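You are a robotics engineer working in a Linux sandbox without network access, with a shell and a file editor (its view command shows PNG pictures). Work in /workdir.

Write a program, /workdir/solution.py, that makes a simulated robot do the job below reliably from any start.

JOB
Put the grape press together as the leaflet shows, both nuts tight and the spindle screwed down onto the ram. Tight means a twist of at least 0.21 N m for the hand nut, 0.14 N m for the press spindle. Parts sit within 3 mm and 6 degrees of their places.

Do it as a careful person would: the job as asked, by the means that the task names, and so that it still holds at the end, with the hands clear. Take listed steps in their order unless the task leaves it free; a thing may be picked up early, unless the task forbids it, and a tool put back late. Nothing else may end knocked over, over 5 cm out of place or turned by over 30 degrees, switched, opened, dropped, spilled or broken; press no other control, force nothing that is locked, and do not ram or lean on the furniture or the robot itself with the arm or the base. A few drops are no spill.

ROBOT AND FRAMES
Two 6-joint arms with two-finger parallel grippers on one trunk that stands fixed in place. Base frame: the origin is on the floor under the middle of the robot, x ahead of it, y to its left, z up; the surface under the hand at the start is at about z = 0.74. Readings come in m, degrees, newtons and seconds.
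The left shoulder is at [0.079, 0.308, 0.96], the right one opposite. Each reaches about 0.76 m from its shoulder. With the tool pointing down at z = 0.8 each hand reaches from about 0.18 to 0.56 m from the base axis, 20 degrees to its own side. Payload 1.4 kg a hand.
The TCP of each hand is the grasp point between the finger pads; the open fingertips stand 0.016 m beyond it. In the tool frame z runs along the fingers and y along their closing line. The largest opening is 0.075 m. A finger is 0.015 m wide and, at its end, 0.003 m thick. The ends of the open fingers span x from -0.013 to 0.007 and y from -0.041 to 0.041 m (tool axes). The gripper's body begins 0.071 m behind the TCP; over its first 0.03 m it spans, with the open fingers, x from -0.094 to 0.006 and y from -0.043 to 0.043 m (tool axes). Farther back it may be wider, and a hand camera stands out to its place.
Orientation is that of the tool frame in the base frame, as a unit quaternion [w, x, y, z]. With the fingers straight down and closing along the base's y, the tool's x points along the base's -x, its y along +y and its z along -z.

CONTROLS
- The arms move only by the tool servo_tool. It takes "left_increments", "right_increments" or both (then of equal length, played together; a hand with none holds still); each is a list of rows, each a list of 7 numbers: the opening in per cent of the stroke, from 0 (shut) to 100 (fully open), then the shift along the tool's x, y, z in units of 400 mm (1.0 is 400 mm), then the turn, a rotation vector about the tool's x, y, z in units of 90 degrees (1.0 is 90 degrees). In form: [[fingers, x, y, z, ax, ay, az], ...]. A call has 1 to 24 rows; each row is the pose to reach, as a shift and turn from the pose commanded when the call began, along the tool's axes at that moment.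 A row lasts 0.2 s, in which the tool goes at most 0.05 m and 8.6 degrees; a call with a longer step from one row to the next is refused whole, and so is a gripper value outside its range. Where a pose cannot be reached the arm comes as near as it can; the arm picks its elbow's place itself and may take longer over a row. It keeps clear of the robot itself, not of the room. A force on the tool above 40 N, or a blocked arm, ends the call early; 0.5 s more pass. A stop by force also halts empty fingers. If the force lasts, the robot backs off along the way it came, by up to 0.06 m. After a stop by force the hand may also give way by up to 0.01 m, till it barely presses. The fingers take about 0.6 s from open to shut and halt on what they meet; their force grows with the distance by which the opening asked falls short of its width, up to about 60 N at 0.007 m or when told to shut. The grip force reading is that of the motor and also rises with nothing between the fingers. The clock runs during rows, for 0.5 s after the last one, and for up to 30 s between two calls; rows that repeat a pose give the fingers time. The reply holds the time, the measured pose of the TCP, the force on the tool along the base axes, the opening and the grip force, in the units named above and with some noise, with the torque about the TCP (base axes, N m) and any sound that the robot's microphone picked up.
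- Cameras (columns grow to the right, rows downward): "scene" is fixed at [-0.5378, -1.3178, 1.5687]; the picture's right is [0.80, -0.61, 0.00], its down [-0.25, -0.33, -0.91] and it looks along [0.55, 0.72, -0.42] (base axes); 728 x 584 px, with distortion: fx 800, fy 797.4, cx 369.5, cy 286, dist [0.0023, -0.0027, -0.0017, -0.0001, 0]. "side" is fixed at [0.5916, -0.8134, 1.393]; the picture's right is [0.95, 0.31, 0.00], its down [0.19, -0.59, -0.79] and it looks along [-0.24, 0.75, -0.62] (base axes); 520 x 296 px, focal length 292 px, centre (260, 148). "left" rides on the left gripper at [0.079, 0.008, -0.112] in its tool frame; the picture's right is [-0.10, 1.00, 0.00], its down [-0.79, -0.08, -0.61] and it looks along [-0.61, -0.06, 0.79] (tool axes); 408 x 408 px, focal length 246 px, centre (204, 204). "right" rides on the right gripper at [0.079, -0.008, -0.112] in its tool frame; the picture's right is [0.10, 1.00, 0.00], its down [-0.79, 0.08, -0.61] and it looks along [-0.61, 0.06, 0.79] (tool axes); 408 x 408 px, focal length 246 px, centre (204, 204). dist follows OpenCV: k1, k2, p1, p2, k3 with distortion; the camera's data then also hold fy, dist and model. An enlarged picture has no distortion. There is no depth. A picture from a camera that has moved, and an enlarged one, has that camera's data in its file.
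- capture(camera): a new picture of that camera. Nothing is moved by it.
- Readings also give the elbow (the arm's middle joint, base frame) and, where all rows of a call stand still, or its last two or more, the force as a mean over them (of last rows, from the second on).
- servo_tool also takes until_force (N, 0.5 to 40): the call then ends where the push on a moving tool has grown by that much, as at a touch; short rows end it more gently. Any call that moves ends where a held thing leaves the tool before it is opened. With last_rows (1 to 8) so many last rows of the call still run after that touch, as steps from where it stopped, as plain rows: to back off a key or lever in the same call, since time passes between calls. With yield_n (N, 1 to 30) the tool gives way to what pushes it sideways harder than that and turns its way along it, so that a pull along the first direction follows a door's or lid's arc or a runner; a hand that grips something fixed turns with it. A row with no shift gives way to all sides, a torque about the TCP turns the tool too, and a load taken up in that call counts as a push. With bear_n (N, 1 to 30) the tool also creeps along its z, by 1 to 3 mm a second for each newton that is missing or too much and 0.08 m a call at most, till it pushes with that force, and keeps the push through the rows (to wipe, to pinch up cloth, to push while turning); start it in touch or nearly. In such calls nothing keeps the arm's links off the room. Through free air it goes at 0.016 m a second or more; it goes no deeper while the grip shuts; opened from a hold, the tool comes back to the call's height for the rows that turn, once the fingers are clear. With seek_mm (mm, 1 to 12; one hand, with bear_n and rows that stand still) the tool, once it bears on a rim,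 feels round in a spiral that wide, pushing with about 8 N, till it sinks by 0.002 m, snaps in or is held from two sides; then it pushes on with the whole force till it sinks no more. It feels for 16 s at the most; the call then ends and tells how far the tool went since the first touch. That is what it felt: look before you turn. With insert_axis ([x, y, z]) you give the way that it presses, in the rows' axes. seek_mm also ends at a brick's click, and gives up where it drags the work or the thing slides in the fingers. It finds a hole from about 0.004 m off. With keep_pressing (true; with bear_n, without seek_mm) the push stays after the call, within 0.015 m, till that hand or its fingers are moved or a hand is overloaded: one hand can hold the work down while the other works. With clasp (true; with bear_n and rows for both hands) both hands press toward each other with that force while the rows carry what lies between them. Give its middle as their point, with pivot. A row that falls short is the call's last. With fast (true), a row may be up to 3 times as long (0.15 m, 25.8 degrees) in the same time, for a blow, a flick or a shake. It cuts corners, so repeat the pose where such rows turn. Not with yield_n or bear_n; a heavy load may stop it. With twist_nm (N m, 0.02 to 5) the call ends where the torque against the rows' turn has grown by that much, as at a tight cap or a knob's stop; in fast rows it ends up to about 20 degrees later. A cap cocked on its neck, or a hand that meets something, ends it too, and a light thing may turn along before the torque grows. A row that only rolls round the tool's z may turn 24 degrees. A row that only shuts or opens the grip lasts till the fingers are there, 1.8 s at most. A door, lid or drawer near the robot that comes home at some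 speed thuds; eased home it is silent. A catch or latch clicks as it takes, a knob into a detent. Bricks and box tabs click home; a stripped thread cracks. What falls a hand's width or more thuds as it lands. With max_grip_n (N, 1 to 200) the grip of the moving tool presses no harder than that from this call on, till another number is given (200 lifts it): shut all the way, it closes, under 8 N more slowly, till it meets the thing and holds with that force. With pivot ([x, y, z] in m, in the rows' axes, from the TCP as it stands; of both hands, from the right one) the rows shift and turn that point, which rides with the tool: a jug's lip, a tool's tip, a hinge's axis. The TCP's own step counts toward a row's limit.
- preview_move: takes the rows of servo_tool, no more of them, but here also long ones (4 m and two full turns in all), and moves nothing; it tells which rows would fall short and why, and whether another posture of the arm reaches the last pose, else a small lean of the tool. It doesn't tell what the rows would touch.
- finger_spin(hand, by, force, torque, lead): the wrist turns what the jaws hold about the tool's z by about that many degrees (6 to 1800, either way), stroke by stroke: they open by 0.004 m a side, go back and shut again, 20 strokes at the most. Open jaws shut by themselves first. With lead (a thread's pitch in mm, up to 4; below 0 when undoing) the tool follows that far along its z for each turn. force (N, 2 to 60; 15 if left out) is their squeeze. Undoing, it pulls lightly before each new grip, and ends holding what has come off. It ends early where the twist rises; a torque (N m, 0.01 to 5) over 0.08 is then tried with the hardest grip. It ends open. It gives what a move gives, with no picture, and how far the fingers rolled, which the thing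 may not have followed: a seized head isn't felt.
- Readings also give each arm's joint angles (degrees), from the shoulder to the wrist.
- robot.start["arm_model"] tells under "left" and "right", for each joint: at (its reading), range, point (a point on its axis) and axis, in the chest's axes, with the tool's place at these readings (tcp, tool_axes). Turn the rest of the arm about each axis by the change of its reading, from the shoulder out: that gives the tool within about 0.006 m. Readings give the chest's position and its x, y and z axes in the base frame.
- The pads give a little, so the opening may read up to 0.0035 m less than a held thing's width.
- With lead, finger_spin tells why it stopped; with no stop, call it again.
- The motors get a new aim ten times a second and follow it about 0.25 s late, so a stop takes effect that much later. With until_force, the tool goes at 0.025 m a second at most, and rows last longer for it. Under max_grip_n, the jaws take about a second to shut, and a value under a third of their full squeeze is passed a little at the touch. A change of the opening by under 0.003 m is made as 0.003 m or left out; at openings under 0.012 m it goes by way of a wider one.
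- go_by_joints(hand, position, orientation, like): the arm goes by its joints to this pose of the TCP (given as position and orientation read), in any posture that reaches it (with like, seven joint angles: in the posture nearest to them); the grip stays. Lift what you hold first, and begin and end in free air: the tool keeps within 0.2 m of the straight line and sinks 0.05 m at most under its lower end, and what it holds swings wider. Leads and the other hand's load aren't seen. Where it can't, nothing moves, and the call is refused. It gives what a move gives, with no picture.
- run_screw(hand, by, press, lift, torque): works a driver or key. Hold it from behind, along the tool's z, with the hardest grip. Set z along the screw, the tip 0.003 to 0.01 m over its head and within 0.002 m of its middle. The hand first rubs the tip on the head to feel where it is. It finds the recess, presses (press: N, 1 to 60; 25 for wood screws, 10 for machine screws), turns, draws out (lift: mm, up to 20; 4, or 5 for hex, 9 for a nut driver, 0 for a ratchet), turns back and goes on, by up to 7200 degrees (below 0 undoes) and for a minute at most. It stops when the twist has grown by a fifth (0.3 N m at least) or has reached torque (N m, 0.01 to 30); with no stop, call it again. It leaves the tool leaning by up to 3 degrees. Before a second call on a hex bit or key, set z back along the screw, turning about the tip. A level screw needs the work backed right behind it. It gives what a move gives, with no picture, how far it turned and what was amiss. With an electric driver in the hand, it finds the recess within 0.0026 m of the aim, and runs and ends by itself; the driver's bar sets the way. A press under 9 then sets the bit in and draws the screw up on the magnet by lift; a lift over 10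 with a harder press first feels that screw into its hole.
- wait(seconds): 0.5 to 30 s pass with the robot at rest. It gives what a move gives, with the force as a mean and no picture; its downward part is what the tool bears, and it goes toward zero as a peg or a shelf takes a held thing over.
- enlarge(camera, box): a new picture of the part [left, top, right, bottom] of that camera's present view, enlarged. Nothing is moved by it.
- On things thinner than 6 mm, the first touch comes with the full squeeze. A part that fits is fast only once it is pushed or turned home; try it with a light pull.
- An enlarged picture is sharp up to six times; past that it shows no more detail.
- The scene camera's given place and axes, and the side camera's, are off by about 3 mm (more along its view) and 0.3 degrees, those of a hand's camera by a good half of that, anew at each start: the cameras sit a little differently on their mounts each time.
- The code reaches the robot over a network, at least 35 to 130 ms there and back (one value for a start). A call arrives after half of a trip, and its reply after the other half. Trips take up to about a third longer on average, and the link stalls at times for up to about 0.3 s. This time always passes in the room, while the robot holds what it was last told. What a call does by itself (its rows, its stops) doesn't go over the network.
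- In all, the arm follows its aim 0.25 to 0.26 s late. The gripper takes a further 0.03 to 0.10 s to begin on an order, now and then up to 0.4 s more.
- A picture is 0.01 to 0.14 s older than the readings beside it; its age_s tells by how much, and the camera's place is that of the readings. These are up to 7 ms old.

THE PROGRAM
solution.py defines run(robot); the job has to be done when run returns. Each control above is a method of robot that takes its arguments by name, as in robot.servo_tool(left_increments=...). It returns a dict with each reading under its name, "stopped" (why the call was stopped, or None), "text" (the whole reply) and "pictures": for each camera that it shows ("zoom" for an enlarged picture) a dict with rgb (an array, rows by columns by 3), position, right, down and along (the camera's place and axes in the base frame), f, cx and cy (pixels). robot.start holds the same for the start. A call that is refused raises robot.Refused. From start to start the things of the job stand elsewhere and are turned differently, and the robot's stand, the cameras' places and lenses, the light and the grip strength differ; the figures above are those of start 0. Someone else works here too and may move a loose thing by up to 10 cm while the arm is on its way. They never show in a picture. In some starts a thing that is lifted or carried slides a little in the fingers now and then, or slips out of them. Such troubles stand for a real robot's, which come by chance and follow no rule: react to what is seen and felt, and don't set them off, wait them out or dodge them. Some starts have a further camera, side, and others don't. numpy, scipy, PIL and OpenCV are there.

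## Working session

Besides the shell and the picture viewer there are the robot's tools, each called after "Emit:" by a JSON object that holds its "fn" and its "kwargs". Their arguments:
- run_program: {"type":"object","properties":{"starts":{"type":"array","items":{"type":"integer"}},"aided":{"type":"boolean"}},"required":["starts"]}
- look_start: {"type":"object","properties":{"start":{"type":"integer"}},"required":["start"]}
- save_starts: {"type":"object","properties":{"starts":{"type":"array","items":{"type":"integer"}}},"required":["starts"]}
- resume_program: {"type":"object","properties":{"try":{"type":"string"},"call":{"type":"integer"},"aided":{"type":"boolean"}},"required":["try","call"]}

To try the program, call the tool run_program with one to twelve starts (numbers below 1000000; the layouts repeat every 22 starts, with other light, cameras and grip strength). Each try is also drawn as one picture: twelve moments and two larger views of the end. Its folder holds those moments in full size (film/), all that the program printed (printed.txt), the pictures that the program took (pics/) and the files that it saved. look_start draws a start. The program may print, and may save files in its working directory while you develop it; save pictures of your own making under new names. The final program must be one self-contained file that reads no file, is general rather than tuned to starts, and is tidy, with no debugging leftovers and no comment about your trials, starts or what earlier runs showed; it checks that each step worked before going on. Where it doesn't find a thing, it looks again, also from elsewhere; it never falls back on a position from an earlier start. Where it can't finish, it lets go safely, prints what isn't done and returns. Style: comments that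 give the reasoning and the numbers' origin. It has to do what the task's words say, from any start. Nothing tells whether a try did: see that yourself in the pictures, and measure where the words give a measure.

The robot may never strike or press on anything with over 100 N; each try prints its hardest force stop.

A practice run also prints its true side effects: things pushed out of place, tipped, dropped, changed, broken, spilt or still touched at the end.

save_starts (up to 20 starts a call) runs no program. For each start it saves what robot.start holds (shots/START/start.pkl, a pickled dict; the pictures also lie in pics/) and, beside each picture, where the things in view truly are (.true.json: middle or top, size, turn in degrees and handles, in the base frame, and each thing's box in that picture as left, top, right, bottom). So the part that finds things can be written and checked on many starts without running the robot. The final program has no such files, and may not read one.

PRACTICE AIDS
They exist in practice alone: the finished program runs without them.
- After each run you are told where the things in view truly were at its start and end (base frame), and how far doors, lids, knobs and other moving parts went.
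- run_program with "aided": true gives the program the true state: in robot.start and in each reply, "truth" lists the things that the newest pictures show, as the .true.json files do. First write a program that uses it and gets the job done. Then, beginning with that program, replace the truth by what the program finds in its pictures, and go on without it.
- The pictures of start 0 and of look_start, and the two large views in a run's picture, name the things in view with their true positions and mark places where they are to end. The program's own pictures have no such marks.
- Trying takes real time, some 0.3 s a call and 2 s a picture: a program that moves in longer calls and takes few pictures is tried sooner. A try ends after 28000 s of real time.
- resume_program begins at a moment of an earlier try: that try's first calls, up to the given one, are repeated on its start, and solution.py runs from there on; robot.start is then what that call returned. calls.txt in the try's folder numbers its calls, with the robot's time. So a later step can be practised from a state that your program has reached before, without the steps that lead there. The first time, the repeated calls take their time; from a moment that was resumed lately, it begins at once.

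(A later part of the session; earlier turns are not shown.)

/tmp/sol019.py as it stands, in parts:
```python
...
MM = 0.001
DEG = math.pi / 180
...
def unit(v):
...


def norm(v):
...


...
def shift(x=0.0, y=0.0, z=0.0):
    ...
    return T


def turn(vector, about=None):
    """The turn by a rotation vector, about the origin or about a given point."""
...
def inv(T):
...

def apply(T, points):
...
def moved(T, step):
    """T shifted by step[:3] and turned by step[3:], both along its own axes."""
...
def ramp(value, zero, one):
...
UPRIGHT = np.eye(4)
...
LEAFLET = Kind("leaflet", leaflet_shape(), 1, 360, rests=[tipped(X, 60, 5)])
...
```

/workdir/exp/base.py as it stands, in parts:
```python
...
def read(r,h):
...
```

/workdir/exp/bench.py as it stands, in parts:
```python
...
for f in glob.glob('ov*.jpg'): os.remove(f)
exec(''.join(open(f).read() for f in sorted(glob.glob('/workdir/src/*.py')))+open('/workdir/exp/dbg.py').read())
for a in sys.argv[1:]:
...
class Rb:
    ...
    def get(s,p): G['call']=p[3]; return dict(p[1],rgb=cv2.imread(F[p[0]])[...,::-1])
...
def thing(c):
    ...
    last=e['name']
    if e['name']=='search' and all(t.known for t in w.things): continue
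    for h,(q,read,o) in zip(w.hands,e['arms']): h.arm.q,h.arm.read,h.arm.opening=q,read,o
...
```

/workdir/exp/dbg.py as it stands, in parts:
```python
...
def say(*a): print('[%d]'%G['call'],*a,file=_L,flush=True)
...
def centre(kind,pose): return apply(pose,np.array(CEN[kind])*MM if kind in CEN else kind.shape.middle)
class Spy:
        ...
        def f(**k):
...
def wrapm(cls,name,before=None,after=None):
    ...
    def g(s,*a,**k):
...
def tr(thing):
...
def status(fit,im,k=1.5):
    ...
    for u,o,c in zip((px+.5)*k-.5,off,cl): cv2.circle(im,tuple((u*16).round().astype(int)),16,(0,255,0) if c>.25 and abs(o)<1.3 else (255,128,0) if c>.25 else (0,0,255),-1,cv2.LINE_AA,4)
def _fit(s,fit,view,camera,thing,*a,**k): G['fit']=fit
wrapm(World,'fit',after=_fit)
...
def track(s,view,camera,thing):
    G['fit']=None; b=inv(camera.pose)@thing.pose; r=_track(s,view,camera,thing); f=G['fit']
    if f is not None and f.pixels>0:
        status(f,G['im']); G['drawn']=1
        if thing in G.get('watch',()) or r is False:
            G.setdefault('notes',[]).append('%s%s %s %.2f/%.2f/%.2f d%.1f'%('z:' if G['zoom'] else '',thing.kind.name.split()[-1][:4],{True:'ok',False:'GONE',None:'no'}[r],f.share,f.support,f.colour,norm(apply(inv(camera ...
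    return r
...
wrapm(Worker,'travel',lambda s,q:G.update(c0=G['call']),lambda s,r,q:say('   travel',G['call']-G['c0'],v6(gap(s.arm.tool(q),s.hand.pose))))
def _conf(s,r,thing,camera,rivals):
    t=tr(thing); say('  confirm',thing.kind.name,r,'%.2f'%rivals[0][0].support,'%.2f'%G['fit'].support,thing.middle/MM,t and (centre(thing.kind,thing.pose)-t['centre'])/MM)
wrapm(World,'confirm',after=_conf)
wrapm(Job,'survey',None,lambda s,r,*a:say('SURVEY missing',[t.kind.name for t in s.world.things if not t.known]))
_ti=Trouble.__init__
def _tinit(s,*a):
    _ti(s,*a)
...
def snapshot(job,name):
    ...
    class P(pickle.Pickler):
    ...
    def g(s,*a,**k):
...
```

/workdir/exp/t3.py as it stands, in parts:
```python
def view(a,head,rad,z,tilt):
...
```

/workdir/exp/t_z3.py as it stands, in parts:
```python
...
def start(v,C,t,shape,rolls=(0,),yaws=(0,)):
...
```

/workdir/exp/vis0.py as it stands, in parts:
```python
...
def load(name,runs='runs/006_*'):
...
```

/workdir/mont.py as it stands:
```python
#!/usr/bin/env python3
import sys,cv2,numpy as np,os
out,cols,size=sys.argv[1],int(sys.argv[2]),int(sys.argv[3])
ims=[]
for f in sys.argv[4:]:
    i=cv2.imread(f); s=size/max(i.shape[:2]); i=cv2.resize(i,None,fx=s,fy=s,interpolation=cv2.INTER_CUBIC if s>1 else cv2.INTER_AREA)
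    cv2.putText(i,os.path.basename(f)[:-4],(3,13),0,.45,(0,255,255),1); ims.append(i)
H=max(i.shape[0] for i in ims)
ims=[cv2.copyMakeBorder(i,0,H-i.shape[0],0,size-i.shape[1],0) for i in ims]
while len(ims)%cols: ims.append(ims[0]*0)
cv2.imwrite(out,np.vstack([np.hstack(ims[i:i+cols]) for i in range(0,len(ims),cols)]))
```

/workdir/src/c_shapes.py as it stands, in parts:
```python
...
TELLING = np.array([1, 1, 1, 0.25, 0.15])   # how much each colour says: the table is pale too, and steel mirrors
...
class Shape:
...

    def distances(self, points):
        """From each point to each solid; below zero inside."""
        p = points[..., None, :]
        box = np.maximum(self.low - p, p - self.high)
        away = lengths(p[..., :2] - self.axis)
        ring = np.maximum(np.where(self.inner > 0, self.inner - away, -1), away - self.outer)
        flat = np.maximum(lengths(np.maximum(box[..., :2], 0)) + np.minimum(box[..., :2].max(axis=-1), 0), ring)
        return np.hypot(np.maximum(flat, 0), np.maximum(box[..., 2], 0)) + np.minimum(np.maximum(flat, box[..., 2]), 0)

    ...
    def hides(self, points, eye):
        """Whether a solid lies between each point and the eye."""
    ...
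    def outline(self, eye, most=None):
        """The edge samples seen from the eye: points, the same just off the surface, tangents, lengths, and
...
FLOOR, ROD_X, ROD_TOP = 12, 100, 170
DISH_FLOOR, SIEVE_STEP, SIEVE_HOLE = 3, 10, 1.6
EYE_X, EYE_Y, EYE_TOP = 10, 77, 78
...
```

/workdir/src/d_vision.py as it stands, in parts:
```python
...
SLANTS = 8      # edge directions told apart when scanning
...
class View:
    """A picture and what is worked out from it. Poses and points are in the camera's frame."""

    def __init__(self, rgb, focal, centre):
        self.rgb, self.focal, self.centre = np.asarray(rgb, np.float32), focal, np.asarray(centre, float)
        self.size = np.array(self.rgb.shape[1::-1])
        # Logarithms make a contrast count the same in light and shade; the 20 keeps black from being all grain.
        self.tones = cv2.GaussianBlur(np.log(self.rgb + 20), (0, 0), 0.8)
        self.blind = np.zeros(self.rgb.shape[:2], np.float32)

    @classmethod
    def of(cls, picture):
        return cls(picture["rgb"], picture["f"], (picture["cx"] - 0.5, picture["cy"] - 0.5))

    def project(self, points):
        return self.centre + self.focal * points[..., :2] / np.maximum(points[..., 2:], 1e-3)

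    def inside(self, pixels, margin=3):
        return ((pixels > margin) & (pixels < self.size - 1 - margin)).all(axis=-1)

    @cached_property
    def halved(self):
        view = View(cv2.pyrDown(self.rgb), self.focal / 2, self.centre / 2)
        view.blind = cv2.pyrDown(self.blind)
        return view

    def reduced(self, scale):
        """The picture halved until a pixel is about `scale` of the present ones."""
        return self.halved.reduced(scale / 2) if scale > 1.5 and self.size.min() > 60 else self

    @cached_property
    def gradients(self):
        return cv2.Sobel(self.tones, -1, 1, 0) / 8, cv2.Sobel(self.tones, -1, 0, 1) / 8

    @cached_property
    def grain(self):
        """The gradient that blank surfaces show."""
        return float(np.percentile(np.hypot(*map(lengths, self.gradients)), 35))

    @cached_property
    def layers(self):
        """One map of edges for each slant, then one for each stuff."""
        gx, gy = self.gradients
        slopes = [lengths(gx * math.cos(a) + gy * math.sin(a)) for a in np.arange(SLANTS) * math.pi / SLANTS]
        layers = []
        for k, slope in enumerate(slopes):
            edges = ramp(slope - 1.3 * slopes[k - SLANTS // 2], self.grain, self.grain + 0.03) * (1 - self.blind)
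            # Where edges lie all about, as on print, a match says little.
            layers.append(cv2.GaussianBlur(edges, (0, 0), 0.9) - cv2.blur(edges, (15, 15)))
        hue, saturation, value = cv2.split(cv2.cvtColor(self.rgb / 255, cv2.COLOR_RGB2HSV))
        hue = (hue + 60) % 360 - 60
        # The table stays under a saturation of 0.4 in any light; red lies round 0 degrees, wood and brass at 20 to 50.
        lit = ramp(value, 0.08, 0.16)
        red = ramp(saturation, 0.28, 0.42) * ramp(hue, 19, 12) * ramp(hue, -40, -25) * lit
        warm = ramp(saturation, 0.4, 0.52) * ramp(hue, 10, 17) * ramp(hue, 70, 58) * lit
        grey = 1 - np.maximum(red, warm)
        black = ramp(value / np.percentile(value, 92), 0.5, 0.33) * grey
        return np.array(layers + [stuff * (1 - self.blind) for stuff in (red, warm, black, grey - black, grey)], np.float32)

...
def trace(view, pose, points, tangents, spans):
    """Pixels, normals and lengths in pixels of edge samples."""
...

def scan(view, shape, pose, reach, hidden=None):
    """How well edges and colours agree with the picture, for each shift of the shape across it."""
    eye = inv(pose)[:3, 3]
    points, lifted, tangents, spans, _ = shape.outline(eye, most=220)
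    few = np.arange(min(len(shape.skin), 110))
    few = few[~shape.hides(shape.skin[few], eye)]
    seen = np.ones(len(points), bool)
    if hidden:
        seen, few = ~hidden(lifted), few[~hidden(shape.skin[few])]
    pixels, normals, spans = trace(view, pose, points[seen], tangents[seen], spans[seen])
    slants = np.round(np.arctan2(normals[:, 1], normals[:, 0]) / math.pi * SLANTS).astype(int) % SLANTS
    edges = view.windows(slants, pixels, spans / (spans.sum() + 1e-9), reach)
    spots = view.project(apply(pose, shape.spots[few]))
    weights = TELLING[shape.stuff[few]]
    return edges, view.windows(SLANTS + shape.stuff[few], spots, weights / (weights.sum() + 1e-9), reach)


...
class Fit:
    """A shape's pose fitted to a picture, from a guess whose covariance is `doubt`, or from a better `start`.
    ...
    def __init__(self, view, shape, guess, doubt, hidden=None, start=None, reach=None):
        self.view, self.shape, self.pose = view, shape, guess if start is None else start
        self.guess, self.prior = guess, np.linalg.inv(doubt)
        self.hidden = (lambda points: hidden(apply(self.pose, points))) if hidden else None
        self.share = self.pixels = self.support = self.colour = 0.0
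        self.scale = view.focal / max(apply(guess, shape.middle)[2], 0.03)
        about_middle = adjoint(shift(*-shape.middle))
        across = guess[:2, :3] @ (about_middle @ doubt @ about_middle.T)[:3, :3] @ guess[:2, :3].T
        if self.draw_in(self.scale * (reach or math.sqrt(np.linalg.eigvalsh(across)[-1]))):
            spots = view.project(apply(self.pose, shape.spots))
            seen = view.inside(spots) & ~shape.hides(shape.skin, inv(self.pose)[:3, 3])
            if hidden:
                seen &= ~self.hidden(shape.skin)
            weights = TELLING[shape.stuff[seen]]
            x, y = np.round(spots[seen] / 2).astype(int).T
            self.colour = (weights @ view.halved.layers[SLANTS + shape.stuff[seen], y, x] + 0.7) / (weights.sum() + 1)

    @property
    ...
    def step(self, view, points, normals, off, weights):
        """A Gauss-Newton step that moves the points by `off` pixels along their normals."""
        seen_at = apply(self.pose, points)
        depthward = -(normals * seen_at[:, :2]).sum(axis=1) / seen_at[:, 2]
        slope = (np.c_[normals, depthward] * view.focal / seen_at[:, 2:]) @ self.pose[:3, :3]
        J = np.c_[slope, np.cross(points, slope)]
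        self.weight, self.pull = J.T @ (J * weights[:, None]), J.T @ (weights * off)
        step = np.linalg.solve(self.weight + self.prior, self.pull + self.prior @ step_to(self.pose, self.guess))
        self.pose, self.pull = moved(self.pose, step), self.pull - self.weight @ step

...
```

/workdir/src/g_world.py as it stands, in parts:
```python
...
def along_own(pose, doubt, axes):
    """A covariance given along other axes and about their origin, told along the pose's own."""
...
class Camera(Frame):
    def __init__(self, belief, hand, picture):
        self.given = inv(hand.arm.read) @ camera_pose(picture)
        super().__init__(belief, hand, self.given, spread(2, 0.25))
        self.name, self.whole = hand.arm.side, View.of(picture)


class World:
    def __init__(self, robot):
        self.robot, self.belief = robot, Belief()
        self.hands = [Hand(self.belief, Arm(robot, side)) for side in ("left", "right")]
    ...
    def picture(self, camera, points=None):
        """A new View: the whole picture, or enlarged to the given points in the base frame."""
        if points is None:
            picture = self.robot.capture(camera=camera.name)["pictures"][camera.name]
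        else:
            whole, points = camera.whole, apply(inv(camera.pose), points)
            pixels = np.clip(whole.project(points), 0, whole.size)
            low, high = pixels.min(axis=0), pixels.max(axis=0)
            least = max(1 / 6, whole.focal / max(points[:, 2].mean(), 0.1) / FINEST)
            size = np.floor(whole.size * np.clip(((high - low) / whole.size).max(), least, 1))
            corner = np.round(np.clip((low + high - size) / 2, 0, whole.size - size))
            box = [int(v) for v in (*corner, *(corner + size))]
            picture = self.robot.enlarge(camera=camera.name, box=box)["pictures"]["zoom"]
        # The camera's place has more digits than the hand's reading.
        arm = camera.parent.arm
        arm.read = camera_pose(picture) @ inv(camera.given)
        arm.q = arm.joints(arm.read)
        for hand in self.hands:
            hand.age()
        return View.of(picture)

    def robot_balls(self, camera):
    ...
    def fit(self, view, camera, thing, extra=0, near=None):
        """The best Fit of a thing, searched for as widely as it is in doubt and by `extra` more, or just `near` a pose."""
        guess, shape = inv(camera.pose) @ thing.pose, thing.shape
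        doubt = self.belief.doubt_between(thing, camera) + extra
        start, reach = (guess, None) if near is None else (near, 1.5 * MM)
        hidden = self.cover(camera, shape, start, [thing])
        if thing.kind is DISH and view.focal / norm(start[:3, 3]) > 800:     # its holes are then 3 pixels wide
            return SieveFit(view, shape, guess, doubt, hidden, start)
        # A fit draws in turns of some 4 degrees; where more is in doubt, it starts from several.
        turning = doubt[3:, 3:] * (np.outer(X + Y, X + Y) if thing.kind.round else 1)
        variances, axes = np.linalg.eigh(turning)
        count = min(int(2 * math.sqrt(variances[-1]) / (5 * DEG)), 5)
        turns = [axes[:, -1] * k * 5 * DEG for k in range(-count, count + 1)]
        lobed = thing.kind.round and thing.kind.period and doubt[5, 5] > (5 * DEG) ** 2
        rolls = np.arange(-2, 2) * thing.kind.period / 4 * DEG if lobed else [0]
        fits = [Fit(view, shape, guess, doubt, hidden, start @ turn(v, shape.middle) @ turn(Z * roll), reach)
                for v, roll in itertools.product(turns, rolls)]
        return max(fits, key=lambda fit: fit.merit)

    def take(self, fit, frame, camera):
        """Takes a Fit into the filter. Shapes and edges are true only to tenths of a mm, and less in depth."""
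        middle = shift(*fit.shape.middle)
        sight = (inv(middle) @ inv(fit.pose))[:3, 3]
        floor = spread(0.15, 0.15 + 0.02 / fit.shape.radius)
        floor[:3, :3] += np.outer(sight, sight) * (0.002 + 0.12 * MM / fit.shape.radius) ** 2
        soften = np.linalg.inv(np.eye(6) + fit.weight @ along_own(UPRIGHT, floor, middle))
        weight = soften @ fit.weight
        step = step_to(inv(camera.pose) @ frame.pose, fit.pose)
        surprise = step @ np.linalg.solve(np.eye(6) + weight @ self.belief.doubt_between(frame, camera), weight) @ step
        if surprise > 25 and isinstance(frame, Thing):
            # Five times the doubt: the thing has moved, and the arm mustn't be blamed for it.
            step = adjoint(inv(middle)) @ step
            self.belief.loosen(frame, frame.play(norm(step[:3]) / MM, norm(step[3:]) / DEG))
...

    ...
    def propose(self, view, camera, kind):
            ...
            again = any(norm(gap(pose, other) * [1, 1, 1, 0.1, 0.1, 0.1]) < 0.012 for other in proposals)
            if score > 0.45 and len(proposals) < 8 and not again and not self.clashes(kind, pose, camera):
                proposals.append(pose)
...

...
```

View /workdir/mine/m.png

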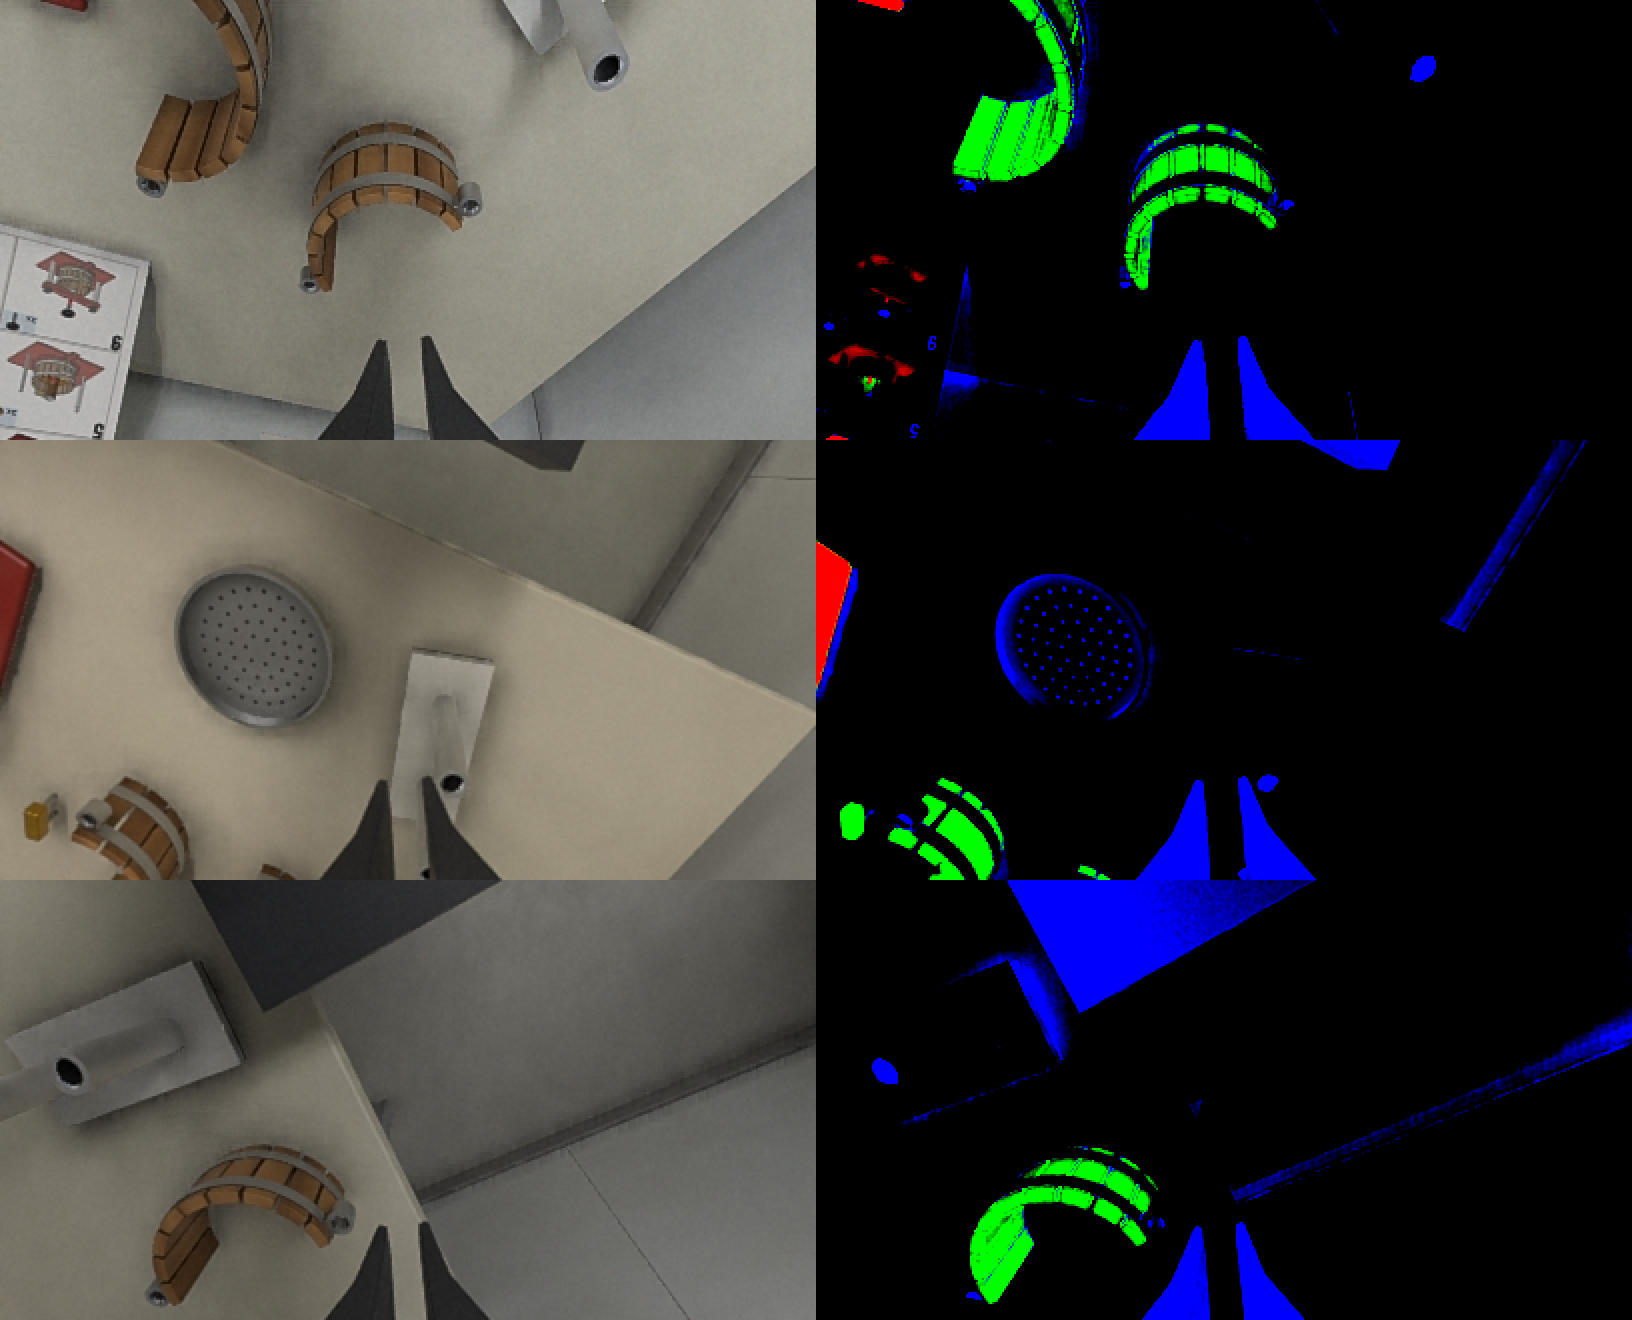

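```bash
cd /workdir && python3 - <<'E'
exec(open('/workdir/exp/load.py').read())
rows=[]
for s in list(range(20))+list(range(22,42)):
    st=pickle.load(open(f'shots/{s}/start.pkl','rb'))
    for c in('left','right'):
        im=st['pictures'][c]['rgb'].astype(np.float32); body=im[300:400,150:260].reshape(-1,3).mean(0); g=body.mean()/body
        out=[]
        for x in (im,im*g):
            hsv=cv2.cvtColor(cv2.GaussianBlur(x,(0,0),1)/255,cv2.COLOR_RGB2HSV)[:280].reshape(-1,3)
            if not out:
                hs=cv2.cvtColor(cv2.GaussianBlur(im*g,(0,0),1)/255,cv2.COLOR_RGB2HSV)[:280].reshape(-1,3)
                wood=(hs[:,1]>.42)&(hs[:,0]>18)&(hs[:,0]<37)&(hs[:,2]>.1); tab=(hs[:,1]<.36)&(hs[:,0]>25)&(hs[:,0]<90)&(hs[:,2]>.25)&(hs[:,1]>.08)
            out+=[np.median(hsv[wood,1]) if wood.sum()>300 else np.nan,np.percentile(hsv[tab,1],90) if tab.sum()>500 else np.nan]
        rows.append([*body/body.mean(),body.mean(),*out])
R=np.array(rows); print(np.nanpercentile(R,[0,5,50,95,100],axis=0))
E
```

```text
[[ 0.93  0.98  0.86 32.19  0.44  0.04  0.47  0.1 ]
 [ 0.98  0.99  0.87 33.45  0.52  0.11  0.5   0.1 ]
 [ 1.04  1.01  0.95 46.97  0.57  0.2   0.53  0.13]
 [ 1.11  1.02  1.02 61.21  0.63  0.32  0.57  0.15]
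 [ 1.15  1.03  1.07 69.56  0.66  0.43  0.59  0.3 ]]
```

```bash
cd /workdir && python3 - <<'E'
s=open('src/d_vision.py').read()
s=s.replace('''    @classmethod
    def of(cls, picture):
        return cls(picture["rgb"], picture["f"]''','''    @classmethod
    def of(cls, picture, balance=1):
        return cls(picture["rgb"] * np.float32(balance), picture["f"]''')
s=s.replace('''        view.blind = cv2.pyrDown(self.blind)
''','''        view.blind, view.stuffs = cv2.pyrDown(self.blind), [cv2.pyrDown(stuff) for stuff in self.stuffs]
''')
a=s.index("        hue, saturation, value = cv2.split"); b=s.index("    @cached_property\n    def padded")
s=s[:a]+'''        return np.array(layers + [stuff * (1 - self.blind) for stuff in self.stuffs], np.float32)

'''+s[b:]
s=s.replace('''    @cached_property
    def layers(self):''','''    @cached_property
    def stuffs(self):
        """For each stuff, a map of how much the pixels look like it."""
        hue, saturation, value = cv2.split(cv2.cvtColor(cv2.GaussianBlur(self.rgb, (0, 0), 0.6) / 255, cv2.COLOR_RGB2HSV))
        hue = (hue + 60) % 360 - 60
        # With the white balanced, the table's saturation is under 0.2 and that of wood over 0.45.
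        # Red lies round a hue of 0 degrees, wood and brass at 20 to 50.
        coloured = ramp(saturation, 0.26, 0.38) * ramp(value, 0.06, 0.12)
        red = coloured * ramp(hue, 19, 12) * ramp(hue, -40, -25)
        warm = coloured * ramp(hue, 10, 17) * ramp(hue, 70, 58)
        grey = 1 - np.maximum(red, warm)
        black = ramp(value / np.percentile(value, 92), 0.5, 0.33) * grey
        return [stuff.astype(np.float32) for stuff in (red, warm, black, grey - black, grey)]

    @cached_property
    def layers(self):''')
s=s.replace('''    spots = view.project(apply(pose, shape.spots[few]))
    weights = TELLING[shape.stuff[few]]
''','''    spots, weights = view.project(apply(pose, shape.spots[few])), shape.telling(eye)[few]
''')
s=s.replace('''            spots = view.project(apply(self.pose, shape.spots))
            seen = view.inside(spots) & ~shape.hides(shape.skin, inv(self.pose)[:3, 3])
''','''            spots, eye = view.project(apply(self.pose, shape.spots)), inv(self.pose)[:3, 3]
            seen = view.inside(spots) & ~shape.hides(shape.skin, eye)
''')
s=s.replace('''            weights = TELLING[shape.stuff[seen]]
            x, y = np.round(spots[seen] / 2).astype(int).T
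            self.colour = (weights @ view.halved.layers[SLANTS + shape.stuff[seen], y, x] + 0.7) / (weights.sum() + 1)
''','''            weights, (x, y) = shape.telling(eye)[seen], np.round(spots[seen]).astype(int).T
            colours = [view.stuffs[stuff][j - 1:j + 2, i - 1:i + 2].max() for stuff, i, j in zip(shape.stuff[seen], x, y)]
            self.colour = (weights @ np.array(colours) + 0.7) / (weights.sum() + 1)
''')
s=s.replace('''        seen_at = apply(self.pose, points)
        depthward = -(normals * seen_at[:, :2]).sum(axis=1) / seen_at[:, 2]
        slope = (np.c_[normals, depthward] * view.focal / seen_at[:, 2:]) @ self.pose[:3, :3]
        J = np.c_[slope, np.cross(points, slope)]
''','''        J = slopes(view, self.pose, points, normals)
''')
s=s.replace('''def scan(view, shape''','''def slopes(view, pose, points, normals):
    """How many pixels each point goes along its normal, for a step along the shape's axes."""
    seen_at = apply(pose, points)
    depthward = -(normals * seen_at[:, :2]).sum(axis=1) / seen_at[:, 2]
    slope = (np.c_[normals, depthward] * view.focal / seen_at[:, 2:]) @ pose[:3, :3]
    return np.c_[slope, np.cross(points, slope)]


def variants(view, shape, pose, doubt):
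    """Poses to start a fit from. It finds plain shifts by itself, but other changes of the outline only
    within some 3 pixels, so these are tried along the two ways in which the doubt warps it the most."""
    points, _, tangents, spans, _ = shape.outline(inv(pose)[:3, 3], most=150)
    pixels, normals, _ = trace(view, pose, points, tangents, spans)
    shown = view.inside(pixels) & (apply(pose, points)[:, 2] > 0.02)
    poses = [pose]
    if shown.sum() > 10:
        points, normals, root = points[shown], normals[shown], np.linalg.cholesky(doubt)
        J = slopes(view, pose, points, normals) @ root
        shifts = np.linalg.lstsq(normals, J, rcond=0.05)[0]
        _, sizes, ways = np.linalg.svd((J - normals @ shifts) / math.sqrt(len(J)), full_matrices=False)
        depth = apply(pose, points)[:, 2].mean()
        for size, way, most in zip(sizes, ways, (5, 2)):
            count = min(round(2 * size / 2.5), most)
            for sigmas in np.setdiff1d(np.linspace(-2, 2, 2 * count + 1), 0) if count else ():
                poses.append(shift(*-sigmas * shifts @ way * depth / view.focal, 0) @ moved(pose, sigmas * root @ way))
    return poses


def scan(view, shape''')
open('src/d_vision.py','w').write(s)

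s=open('src/c_shapes.py').read()
s=s.replace('''    def distances(self, points):''','''    def telling(self, eye):
        """How much each spot's colour says, seen from the eye: little at a graze."""
        return TELLING[self.stuff] * np.maximum((unit(self.skin - self.spots) * unit(eye - self.spots)).sum(axis=1), 0.02)

    def distances(self, points):''')
s=s.replace("DISH_FLOOR, SIEVE_STEP, SIEVE_HOLE = 3, 10, 1.6","DISH_FLOOR, SIEVE_STEP, SIEVE_HOLE = 4, 10, 1.6")
open('src/c_shapes.py','w').write(s)

s=open('src/g_world.py').read()
s=s.replace('''        self.name, self.whole = hand.arm.side, View.of(picture)
''','''        self.name, self.whole = hand.arm.side, View.of(picture)
        # The gripper's body, low in the middle of the picture, is a neutral grey.
        height, width = picture["rgb"].shape[:2]
        body = picture["rgb"][3 * height // 4:, 3 * width // 8:5 * width // 8].mean(axis=(0, 1))
        self.balance = body.mean() / body
''')
s=s.replace("        return View.of(picture)\n","        return View.of(picture, camera.balance)\n")
a=s.index("        # A fit draws in turns of some 4 degrees"); b=s.index("        return max(fits, key=lambda fit: fit.merit)")
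s=s[:a]+'''        unrolled = np.diag([1, 1, 1, 1, 1, 0.01 if thing.kind.round else 1])
        lobed = thing.kind.round and thing.kind.period and doubt[5, 5] > (5 * DEG) ** 2
        rolls = np.arange(-2, 2) * thing.kind.period / 4 * DEG if lobed else [0]
        fits = [Fit(view, shape, guess, doubt, hidden, pose @ turn(Z * roll), reach)
                for pose, roll in itertools.product(variants(view, shape, start, unrolled @ doubt @ unrolled), rolls)]
'''+s[b:]
s=s.replace('''        soften = np.linalg.inv(np.eye(6) + fit.weight @ along_own(UPRIGHT, floor, middle))
''','''        # An edge that is 0.25 mm off is so along some 20 mm, however many pixels show it.
        trust = 1 / (1 + (0.25 * MM * fit.scale) ** 2 * min(0.02, fit.shape.radius) * fit.scale / 8)
        trust = 1 if isinstance(fit, SieveFit) else trust
        soften = trust * np.linalg.inv(np.eye(6) + trust * fit.weight @ along_own(UPRIGHT, floor, middle))
''')
s=s.replace("if score > 0.45 and","if score > 0.4 and")
open('src/g_world.py','w').write(s)
s=open('exp/bench.py').read()
open('exp/bench.py','w').write(s)
E
export OMP_NUM_THREADS=1 OPENBLAS_NUM_THREADS=1; python3 exp/bench.py 019_start7 0 242 & python3 exp/bench.py 019_start1 0 60; wait; grep -E "confirm" /tmp/b_019_start1/say.txt | cut -c1-60 | tr '\n' ';'; grep "search: m" /tmp/b_019_start1/say.txt | tail -1;  grep study /tmp/b_019_start7/say.txt | cut -c1-170 | head -24;  tail -2 /tmp/b_019_start7/say.txt
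```

```text
138 s
165 s
[6]   confirm pan True 0.82 0.95 [411.3 189.  826.2] None;[7]   confirm leaflet False 0.73 0.64 [363.  256.  788.4] No;[7]   confirm leaflet False 0.68 0.70 [313.6 242.4 788.4] No;[8]   confirm ram True 0.97 0.84 [356.1 -43.4 790.1] None;[9]   confirm crossbar True 0.98 0.99 [ 409.1 -299.   750.9];[10]   confirm nut False 0.90 0.60 [ 542.  -275.1  748.9] No;[11]   confirm nut False 0.65 0.39 [167.8 175.6 748.9] None;[12]   confirm staple True 0.96 0.94 [227.6 -50.8 758.7] Non;[13]   confirm staple False 0.84 0.27 [568.4 388.5 746. ] No;[13]   confirm staple False 0.67 0.33 [312.1 -24.9 758.7] No;[18]   confirm leaflet False 0.67 0.48 [363.9  99.9 788.4] N;[19]   confirm parts holder True 0.98 0.84 [539.2 -74.  761.;[20]   confirm spindle False 0.66 0.48 [ 170.2 -489.3  756.9;[21]   confirm nut True 0.95 0.91 [612.7 -69.9 748.9] None;[22]   confirm nut False 0.82 0.28 [   9.9 -479.4  748.9] No;[22]   confirm nut False 0.79 0.42 [  45.4 -507.5  748.9] No;[23]   confirm staple True 0.94 0.43 [ 413.3 -126.   758.7] ;[27]   confirm leaflet True 0.99 0.69 [733.7  31.8 788.9] No;[28]   confirm spindle False 0.77 0.40 [ 497.8 -555.7  756.9;[29]   confirm nut True 0.98 0.79 [647.3  76.  748.9] None;[32]   confirm spindle False 0.68 0.35 [592.  -80.1 756.9] N;[35]   confirm basket half True 0.92 0.52 [523.7 527.7 782.3;[35]   confirm basket half False 0.78 0.58 [481.4 415.4 782.;[39]   confirm strainer dish True 0.83 1.00 [298.6 419.  748;[40]   confirm spacer holder True 0.96 0.92 [319.8 600.2 767;[41]   confirm spacer tube True 0.87 0.94 [288.2 613.  813.2;[42]   confirm spacer tube True 0.83 0.43 [353.2 585.5 812.8;[47]   confirm spindle False 0.95 0.61 [ 567.6 -237.4  756.9;[51]   confirm spindle False 0.72 0.47 [195.4 415.1 756.9] N;[55]   confirm basket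 half True 0.84 0.62 [475.  404.5 782.5;[59]   confirm spindle False 0.93 0.55 [ 560.4 -235.4  756.9;[59] search: missing ['spindle']
[95]   study dish ok 0.97/1.00/0.98 d0.8, z:dish ok 0.97/1.00/0.98 d0.2 
[102]   study dish ok 0.96/1.00/0.98 d0.4, z:dish ok 0.99/1.00/0.98 d0.1 
[108]   study dish ok 1.00/1.00/0.98 d1.9, z:dish ok 1.00/1.00/0.98 d0.0 
[112]   study pan ok 0.37/0.76/0.97 d1.7, dish ok 1.00/1.00/0.95 d0.0, z:pan ok 0.24/0.95/0.90 d2.0, z:dish ok 1.00/1.00/0.95 d0.0 miss(4.2 -5.7 31.3|-0.8 -0.1 0.0)
[115]   study pan ok 0.36/0.94/0.95 d1.4, dish ok 1.00/1.00/0.95 d0.0, z:pan ok 0.23/0.91/0.89 d0.3, z:dish ok 1.00/1.00/0.95 d0.0 miss(0.9 -4.1 19.6|-1.0 -0.1 0.0)
[121]   study pan ok 0.38/0.86/0.95 d1.3, dish ok 1.00/1.00/0.95 d0.0, z:pan ok 0.25/0.85/0.90 d0.1, z:dish ok 1.00/1.00/0.95 d0.0 miss(-0.0 -1.7 4.9|-1.1 0.3 0.0)
[126]   study pan ok 0.40/0.89/0.95 d0.1, dish ok 1.00/1.00/0.95 d0.2, z:pan ok 0.25/0.88/0.92 d0.0, z:dish ok 1.00/1.00/0.95 d0.1 miss(-2.1 -0.6 0.4|-1.0 0.6 0.0)
[134]   study pan ok 0.41/0.83/0.95 d0.4, dish ok 1.00/1.00/0.95 d0.1, z:pan ok 0.25/0.91/0.92 d0.1, z:dish ok 1.00/1.00/0.95 d0.0 miss(-3.2 0.6 -0.5|-0.6 0.3 0.0)
[148]   study pan ok 0.36/0.93/0.95 d1.0, dish ok 1.00/1.00/0.95 d0.1, z:pan ok 0.24/0.90/0.89 d0.2, z:dish ok 1.00/1.00/0.95 d0.0 miss(0.5 -2.5 15.0|-1.3 -0.5 0.0)
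[154]   study pan ok 0.37/0.86/0.95 d0.9, dish ok 1.00/1.00/0.95 d0.0, z:pan ok 0.25/0.93/0.90 d0.1, z:dish ok 1.00/1.00/0.95 d0.0 miss(3.4 -3.3 2.4|-0.9 -0.2 -0.0)
[162]   study pan ok 0.39/0.87/0.95 d0.2, dish ok 1.00/1.00/0.95 d0.2, z:pan ok 0.24/0.92/0.92 d0.1, z:dish ok 1.00/1.00/0.95 d0.1 miss(-0.6 -2.5 -0.5|-0.7 0.3 0.0)
[170]   study pan ok 0.37/0.88/0.96 d0.7, dish ok 1.00/1.00/0.95 d0.2, z:pan ok 0.24/0.92/0.87 d0.1, z:dish ok 1.00/1.00/0.95 d0.1 miss(-1.1 -2.7 -1.1|-0.9 0.1 0.0)
[178]   study pan ok 0.38/0.87/0.96 d0.7, dish ok 1.00/1.00/0.95 d0.3, z:pan ok 0.23/0.86/0.91 d0.1, z:dish ok 1.00/1.00/0.95 d0.1 miss(-1.3 -1.8 -0.9|-0.9 0.0 0.0)
[186]   study pan ok 0.38/0.87/0.96 d0.1, dish ok 1.00/1.00/0.95 d0.2, z:pan ok 0.23/0.92/0.91 d0.0, z:dish ok 1.00/1.00/0.94 d0.1 miss(-1.7 -1.9 -0.9|-0.9 0.3 0.0)
[201]   study pan ok 0.36/0.89/0.97 d1.2, dish ok 1.00/1.00/0.94 d0.4, z:pan ok 0.21/0.89/0.89 d0.2, z:dish ok 1.00/1.00/0.94 d0.1 miss(-1.7 1.5 11.1|-0.7 -0.5 0.0)
[207]   study pan ok 0.40/0.88/0.98 d1.1, dish ok 1.00/1.00/0.95 d0.0, z:pan ok 0.24/0.84/0.88 d0.4, z:dish ok 1.00/1.00/0.94 d0.0 miss(-0.1 1.4 5.3|-0.6 -0.2 0.0)
[215]   study pan ok 0.40/0.88/0.98 d1.5, dish ok 1.00/1.00/0.94 d0.3, z:pan ok 0.24/0.87/0.94 d0.2, z:dish ok 1.00/1.00/0.94 d0.1 miss(-2.1 1.3 -1.1|-0.6 -0.0 0.0)
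[223]   study pan ok 0.40/0.88/0.98 d0.7, dish ok 1.00/1.00/0.95 d0.1, z:pan ok 0.24/0.88/0.94 d0.1, z:dish ok 1.00/1.00/0.94 d0.0 miss(-1.9 0.6 -0.6|-0.3 0.2 0.0)
[236]   study pan ok 0.51/0.88/0.99 d1.7, dish ok 1.00/1.00/0.95 d0.8, z:pan ok 0.26/0.95/0.95 d0.1, z:dish ok 1.00/1.00/0.95 d0.1 miss(-0.9 -0.0 -0.4|-0.2 0.1 0.0)
[241]   study half ok 0.90/0.91/0.83 d3.3, z:half ok 0.90/0.92/0.80 d0.1 
[236]   study pan ok 0.51/0.88/0.99 d1.7, dish ok 1.00/1.00/0.95 d0.8, z:pan ok 0.26/0.95/0.95 d0.1, z:dish ok 1.00/1.00/0.95 d0.1 miss(-0.9 -0.0 -0.4|-0.2 0.1 0.0)
[241]   study half ok 0.90/0.91/0.83 d3.3, z:half ok 0.90/0.92/0.80 d0.1 
```

```bash
cd /workdir && python3 - <<'E'
s=open('exp/dbg.py').read()
s=s.replace("def _fit(s,fit,view,camera,thing,*a,**k): G['fit']=fit","def _fit(s,fit,view,camera,thing,*a,**k): G['fit']=fit; G.setdefault('fits',[]).append(fit)")
a=s.index("def _conf("); b=s.index("wrapm(Job,'survey'")
s=s[:a]+'''def _conf(s,r,thing,camera,rivals):
    t=tr(thing); f=max(G['fits'],key=lambda f:f.merit); g=rivals[0][0]; P=camera.pose@f.pose; e=t and (centre(thing.kind,P)-t['centre'])/MM
    if G.get('im') is not None: status(f,G['im']); G['drawn']=1
    say('  confirm',thing.kind.name,r,'%.2f/%.2f/%.2f'%(g.share,g.support,g.colour),'z %.2f/%.2f'%(f.support,f.colour),np.round(centre(thing.kind,P)/MM),'tilt %.0f'%(math.acos(min(1,P[2,2]))/DEG),e,'WRONG' if t and thing.kind is not LEAFLET and r!=(norm(e)<25) else '')
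wrapm(World,'confirm',lambda *a:G.update(fits=[]),_conf)
'''+s[b:]
s=s.replace("G['fit']=None; b=inv","G['fit']=None; G['fits']=[]; b=inv")
open('exp/dbg.py','w').write(s)
s=open('exp/bench.py').read()
s=s.replace("    if e['name']=='search' and all","    if e['name']=='look' and not LO: snapshot(job,'/tmp/snap_%s_%04d.pkl'%(run_name,e['call']))\n    if e['name']=='search' and all")
open('exp/bench.py','w').write(s)
E
grep "confirm spindle" runs/019_start1/say.txt | head -5;  export OMP_NUM_THREADS=1 OPENBLAS_NUM_THREADS=1; python3 exp/bench.py 019_start0 0 530 & python3 exp/bench.py 019_start1 0 60; grep "confirm spindle" /tmp/b_019_start1/say.txt; wait; grep "study.*ram" /tmp/b_019_start0/say.txt | sed -E 's/ ok [0-9.]+\/([0-9.]+)\/[0-9.]+ d/ \1 d/g; s/ +/ /g' | cut -c1-170; cd /tmp/b_019_start1; python3 /workdir/mont.py /workdir/mine/m.png 2 600 ov0047.jpg ov0059.jpg
```

```text
[20]   confirm spindle False 0.73 0.50 [ 170.2 -489.4  756.9] [-388.8 -261.4   -0.1]
[28]   confirm spindle False 0.80 0.39 [ 500.3 -554.   756.9] [ -58.7 -326.    -0.1]
[47]   confirm spindle False 0.95 0.61 [ 564.1 -236.6  756.9] [ 5.1 -8.6 -0.1]
[51]   confirm spindle False 0.79 0.49 [197.6 414.2 756.9] [-361.4  642.2   -0.1]
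[59]   confirm spindle False 0.93 0.53 [ 560.5 -235.4  756.9] [ 1.5 -7.4 -0.1]
T87 the strainer dish isn't seen where it should be
86 s
154 s
[20]   confirm spindle False 0.62/0.66/0.99 z 0.48/0.28 [ 171. -487.  754.] tilt 72 None 
[28]   confirm spindle False 1.00/0.77/0.97 z 0.44/0.93 [ 505. -551.  757.] tilt 73 None 
[32]   confirm spindle False 0.57/0.68/0.71 z 0.35/0.59 [585. -78. 756.] tilt 72 None 
[47]   confirm spindle False 1.00/0.95/0.99 z 0.66/0.99 [ 558. -234.  754.] tilt 71 None 
[51]   confirm spindle False 0.93/0.72/0.99 z 0.47/0.10 [185. 427. 757.] tilt 73 None 
[59]   confirm spindle False 1.00/0.93/0.99 z 0.59/0.99 [ 552. -234.  754.] tilt 70 None 
```

View /workdir/mine/m.png

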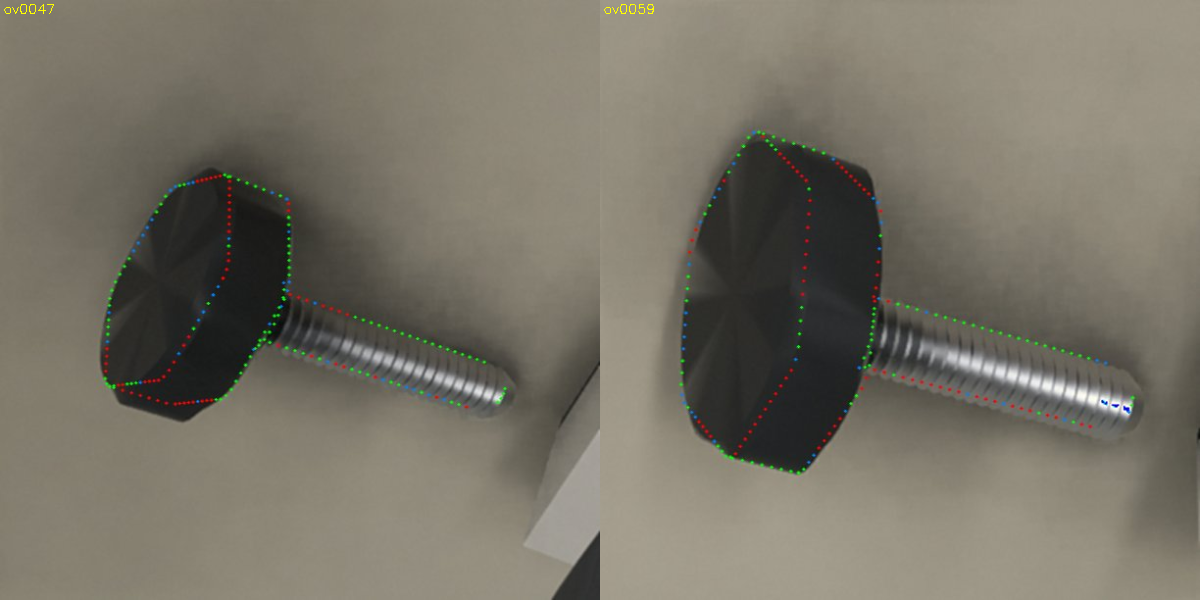

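```bash
cd /workdir && wc -l src/*.py && ls exp runs && cat build.sh resume.sh
```

```text
   120 src/a_math.py
   262 src/b_arm.py
   333 src/c_shapes.py
   290 src/d_vision.py
   105 src/e_kinds.py
   120 src/f_belief.py
   388 src/g_world.py
   208 src/h_plan.py
   260 src/i_work.py
   157 src/j_job.py
  2243 total
exp:
an1.py
an2.py
an3.py
an4.py
base.py
bench.py
brief.sh
dbg.py
e1.py
e2.py
e3.py
e4.py
e5.py
e6.py
err.pkl
exact.py
hd.py
heads.sh
load.py
m_err.py
m_err2.py
m_fing.py
m_fr.py
m_hand.py
m_more.py
m_more2.py
m_pan.py
m_parts.py
m_sp.py
t1.py
t2.py
t3.py
t4.py
t_5.py
t_cam.py
t_chk.py
t_det.py
t_leaf.py
t_plan.py
t_trunk.py
t_trunk2.py
t_z.py
t_z2.py
t_z3.py
t_z4.py
t_z5.py
vis0.py
x_prop.py

runs:
002_start0
004_start0
005_start0
006_start2
006_start25
006_start9
007_start26
007_start4
008_start2
009_start6
010_start6
011_start22
012_start0
013_start0
014_start0
015_start0
016_start0
016_start15
016_start2
016_start3
016_start6
016_start9
017_start0
018_start0
019_start0
019_start1
019_start4
019_start7
#!/bin/bash
cd /workdir; cat src/*.py "$@" > solution.py; python3 -m pyflakes solution.py 2>/dev/null | head; python3 -c "import ast;ast.parse(open('/workdir/solution.py').read())"
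#!/bin/bash
# resume.sh RUNDIR CALL [extra.py]
cd /workdir
python3 - "$@" > /tmp/res.py <<'P'
import sys,base64,zlib
print("RESUME=[%d,%r]"%(int(sys.argv[2]),base64.b64encode(zlib.compress(open('runs/%s/job%04d.pkl'%(sys.argv[1],int(sys.argv[2])),'rb').read())).decode()))
P
./build.sh exp/dbg.py /tmp/res.py $3
```

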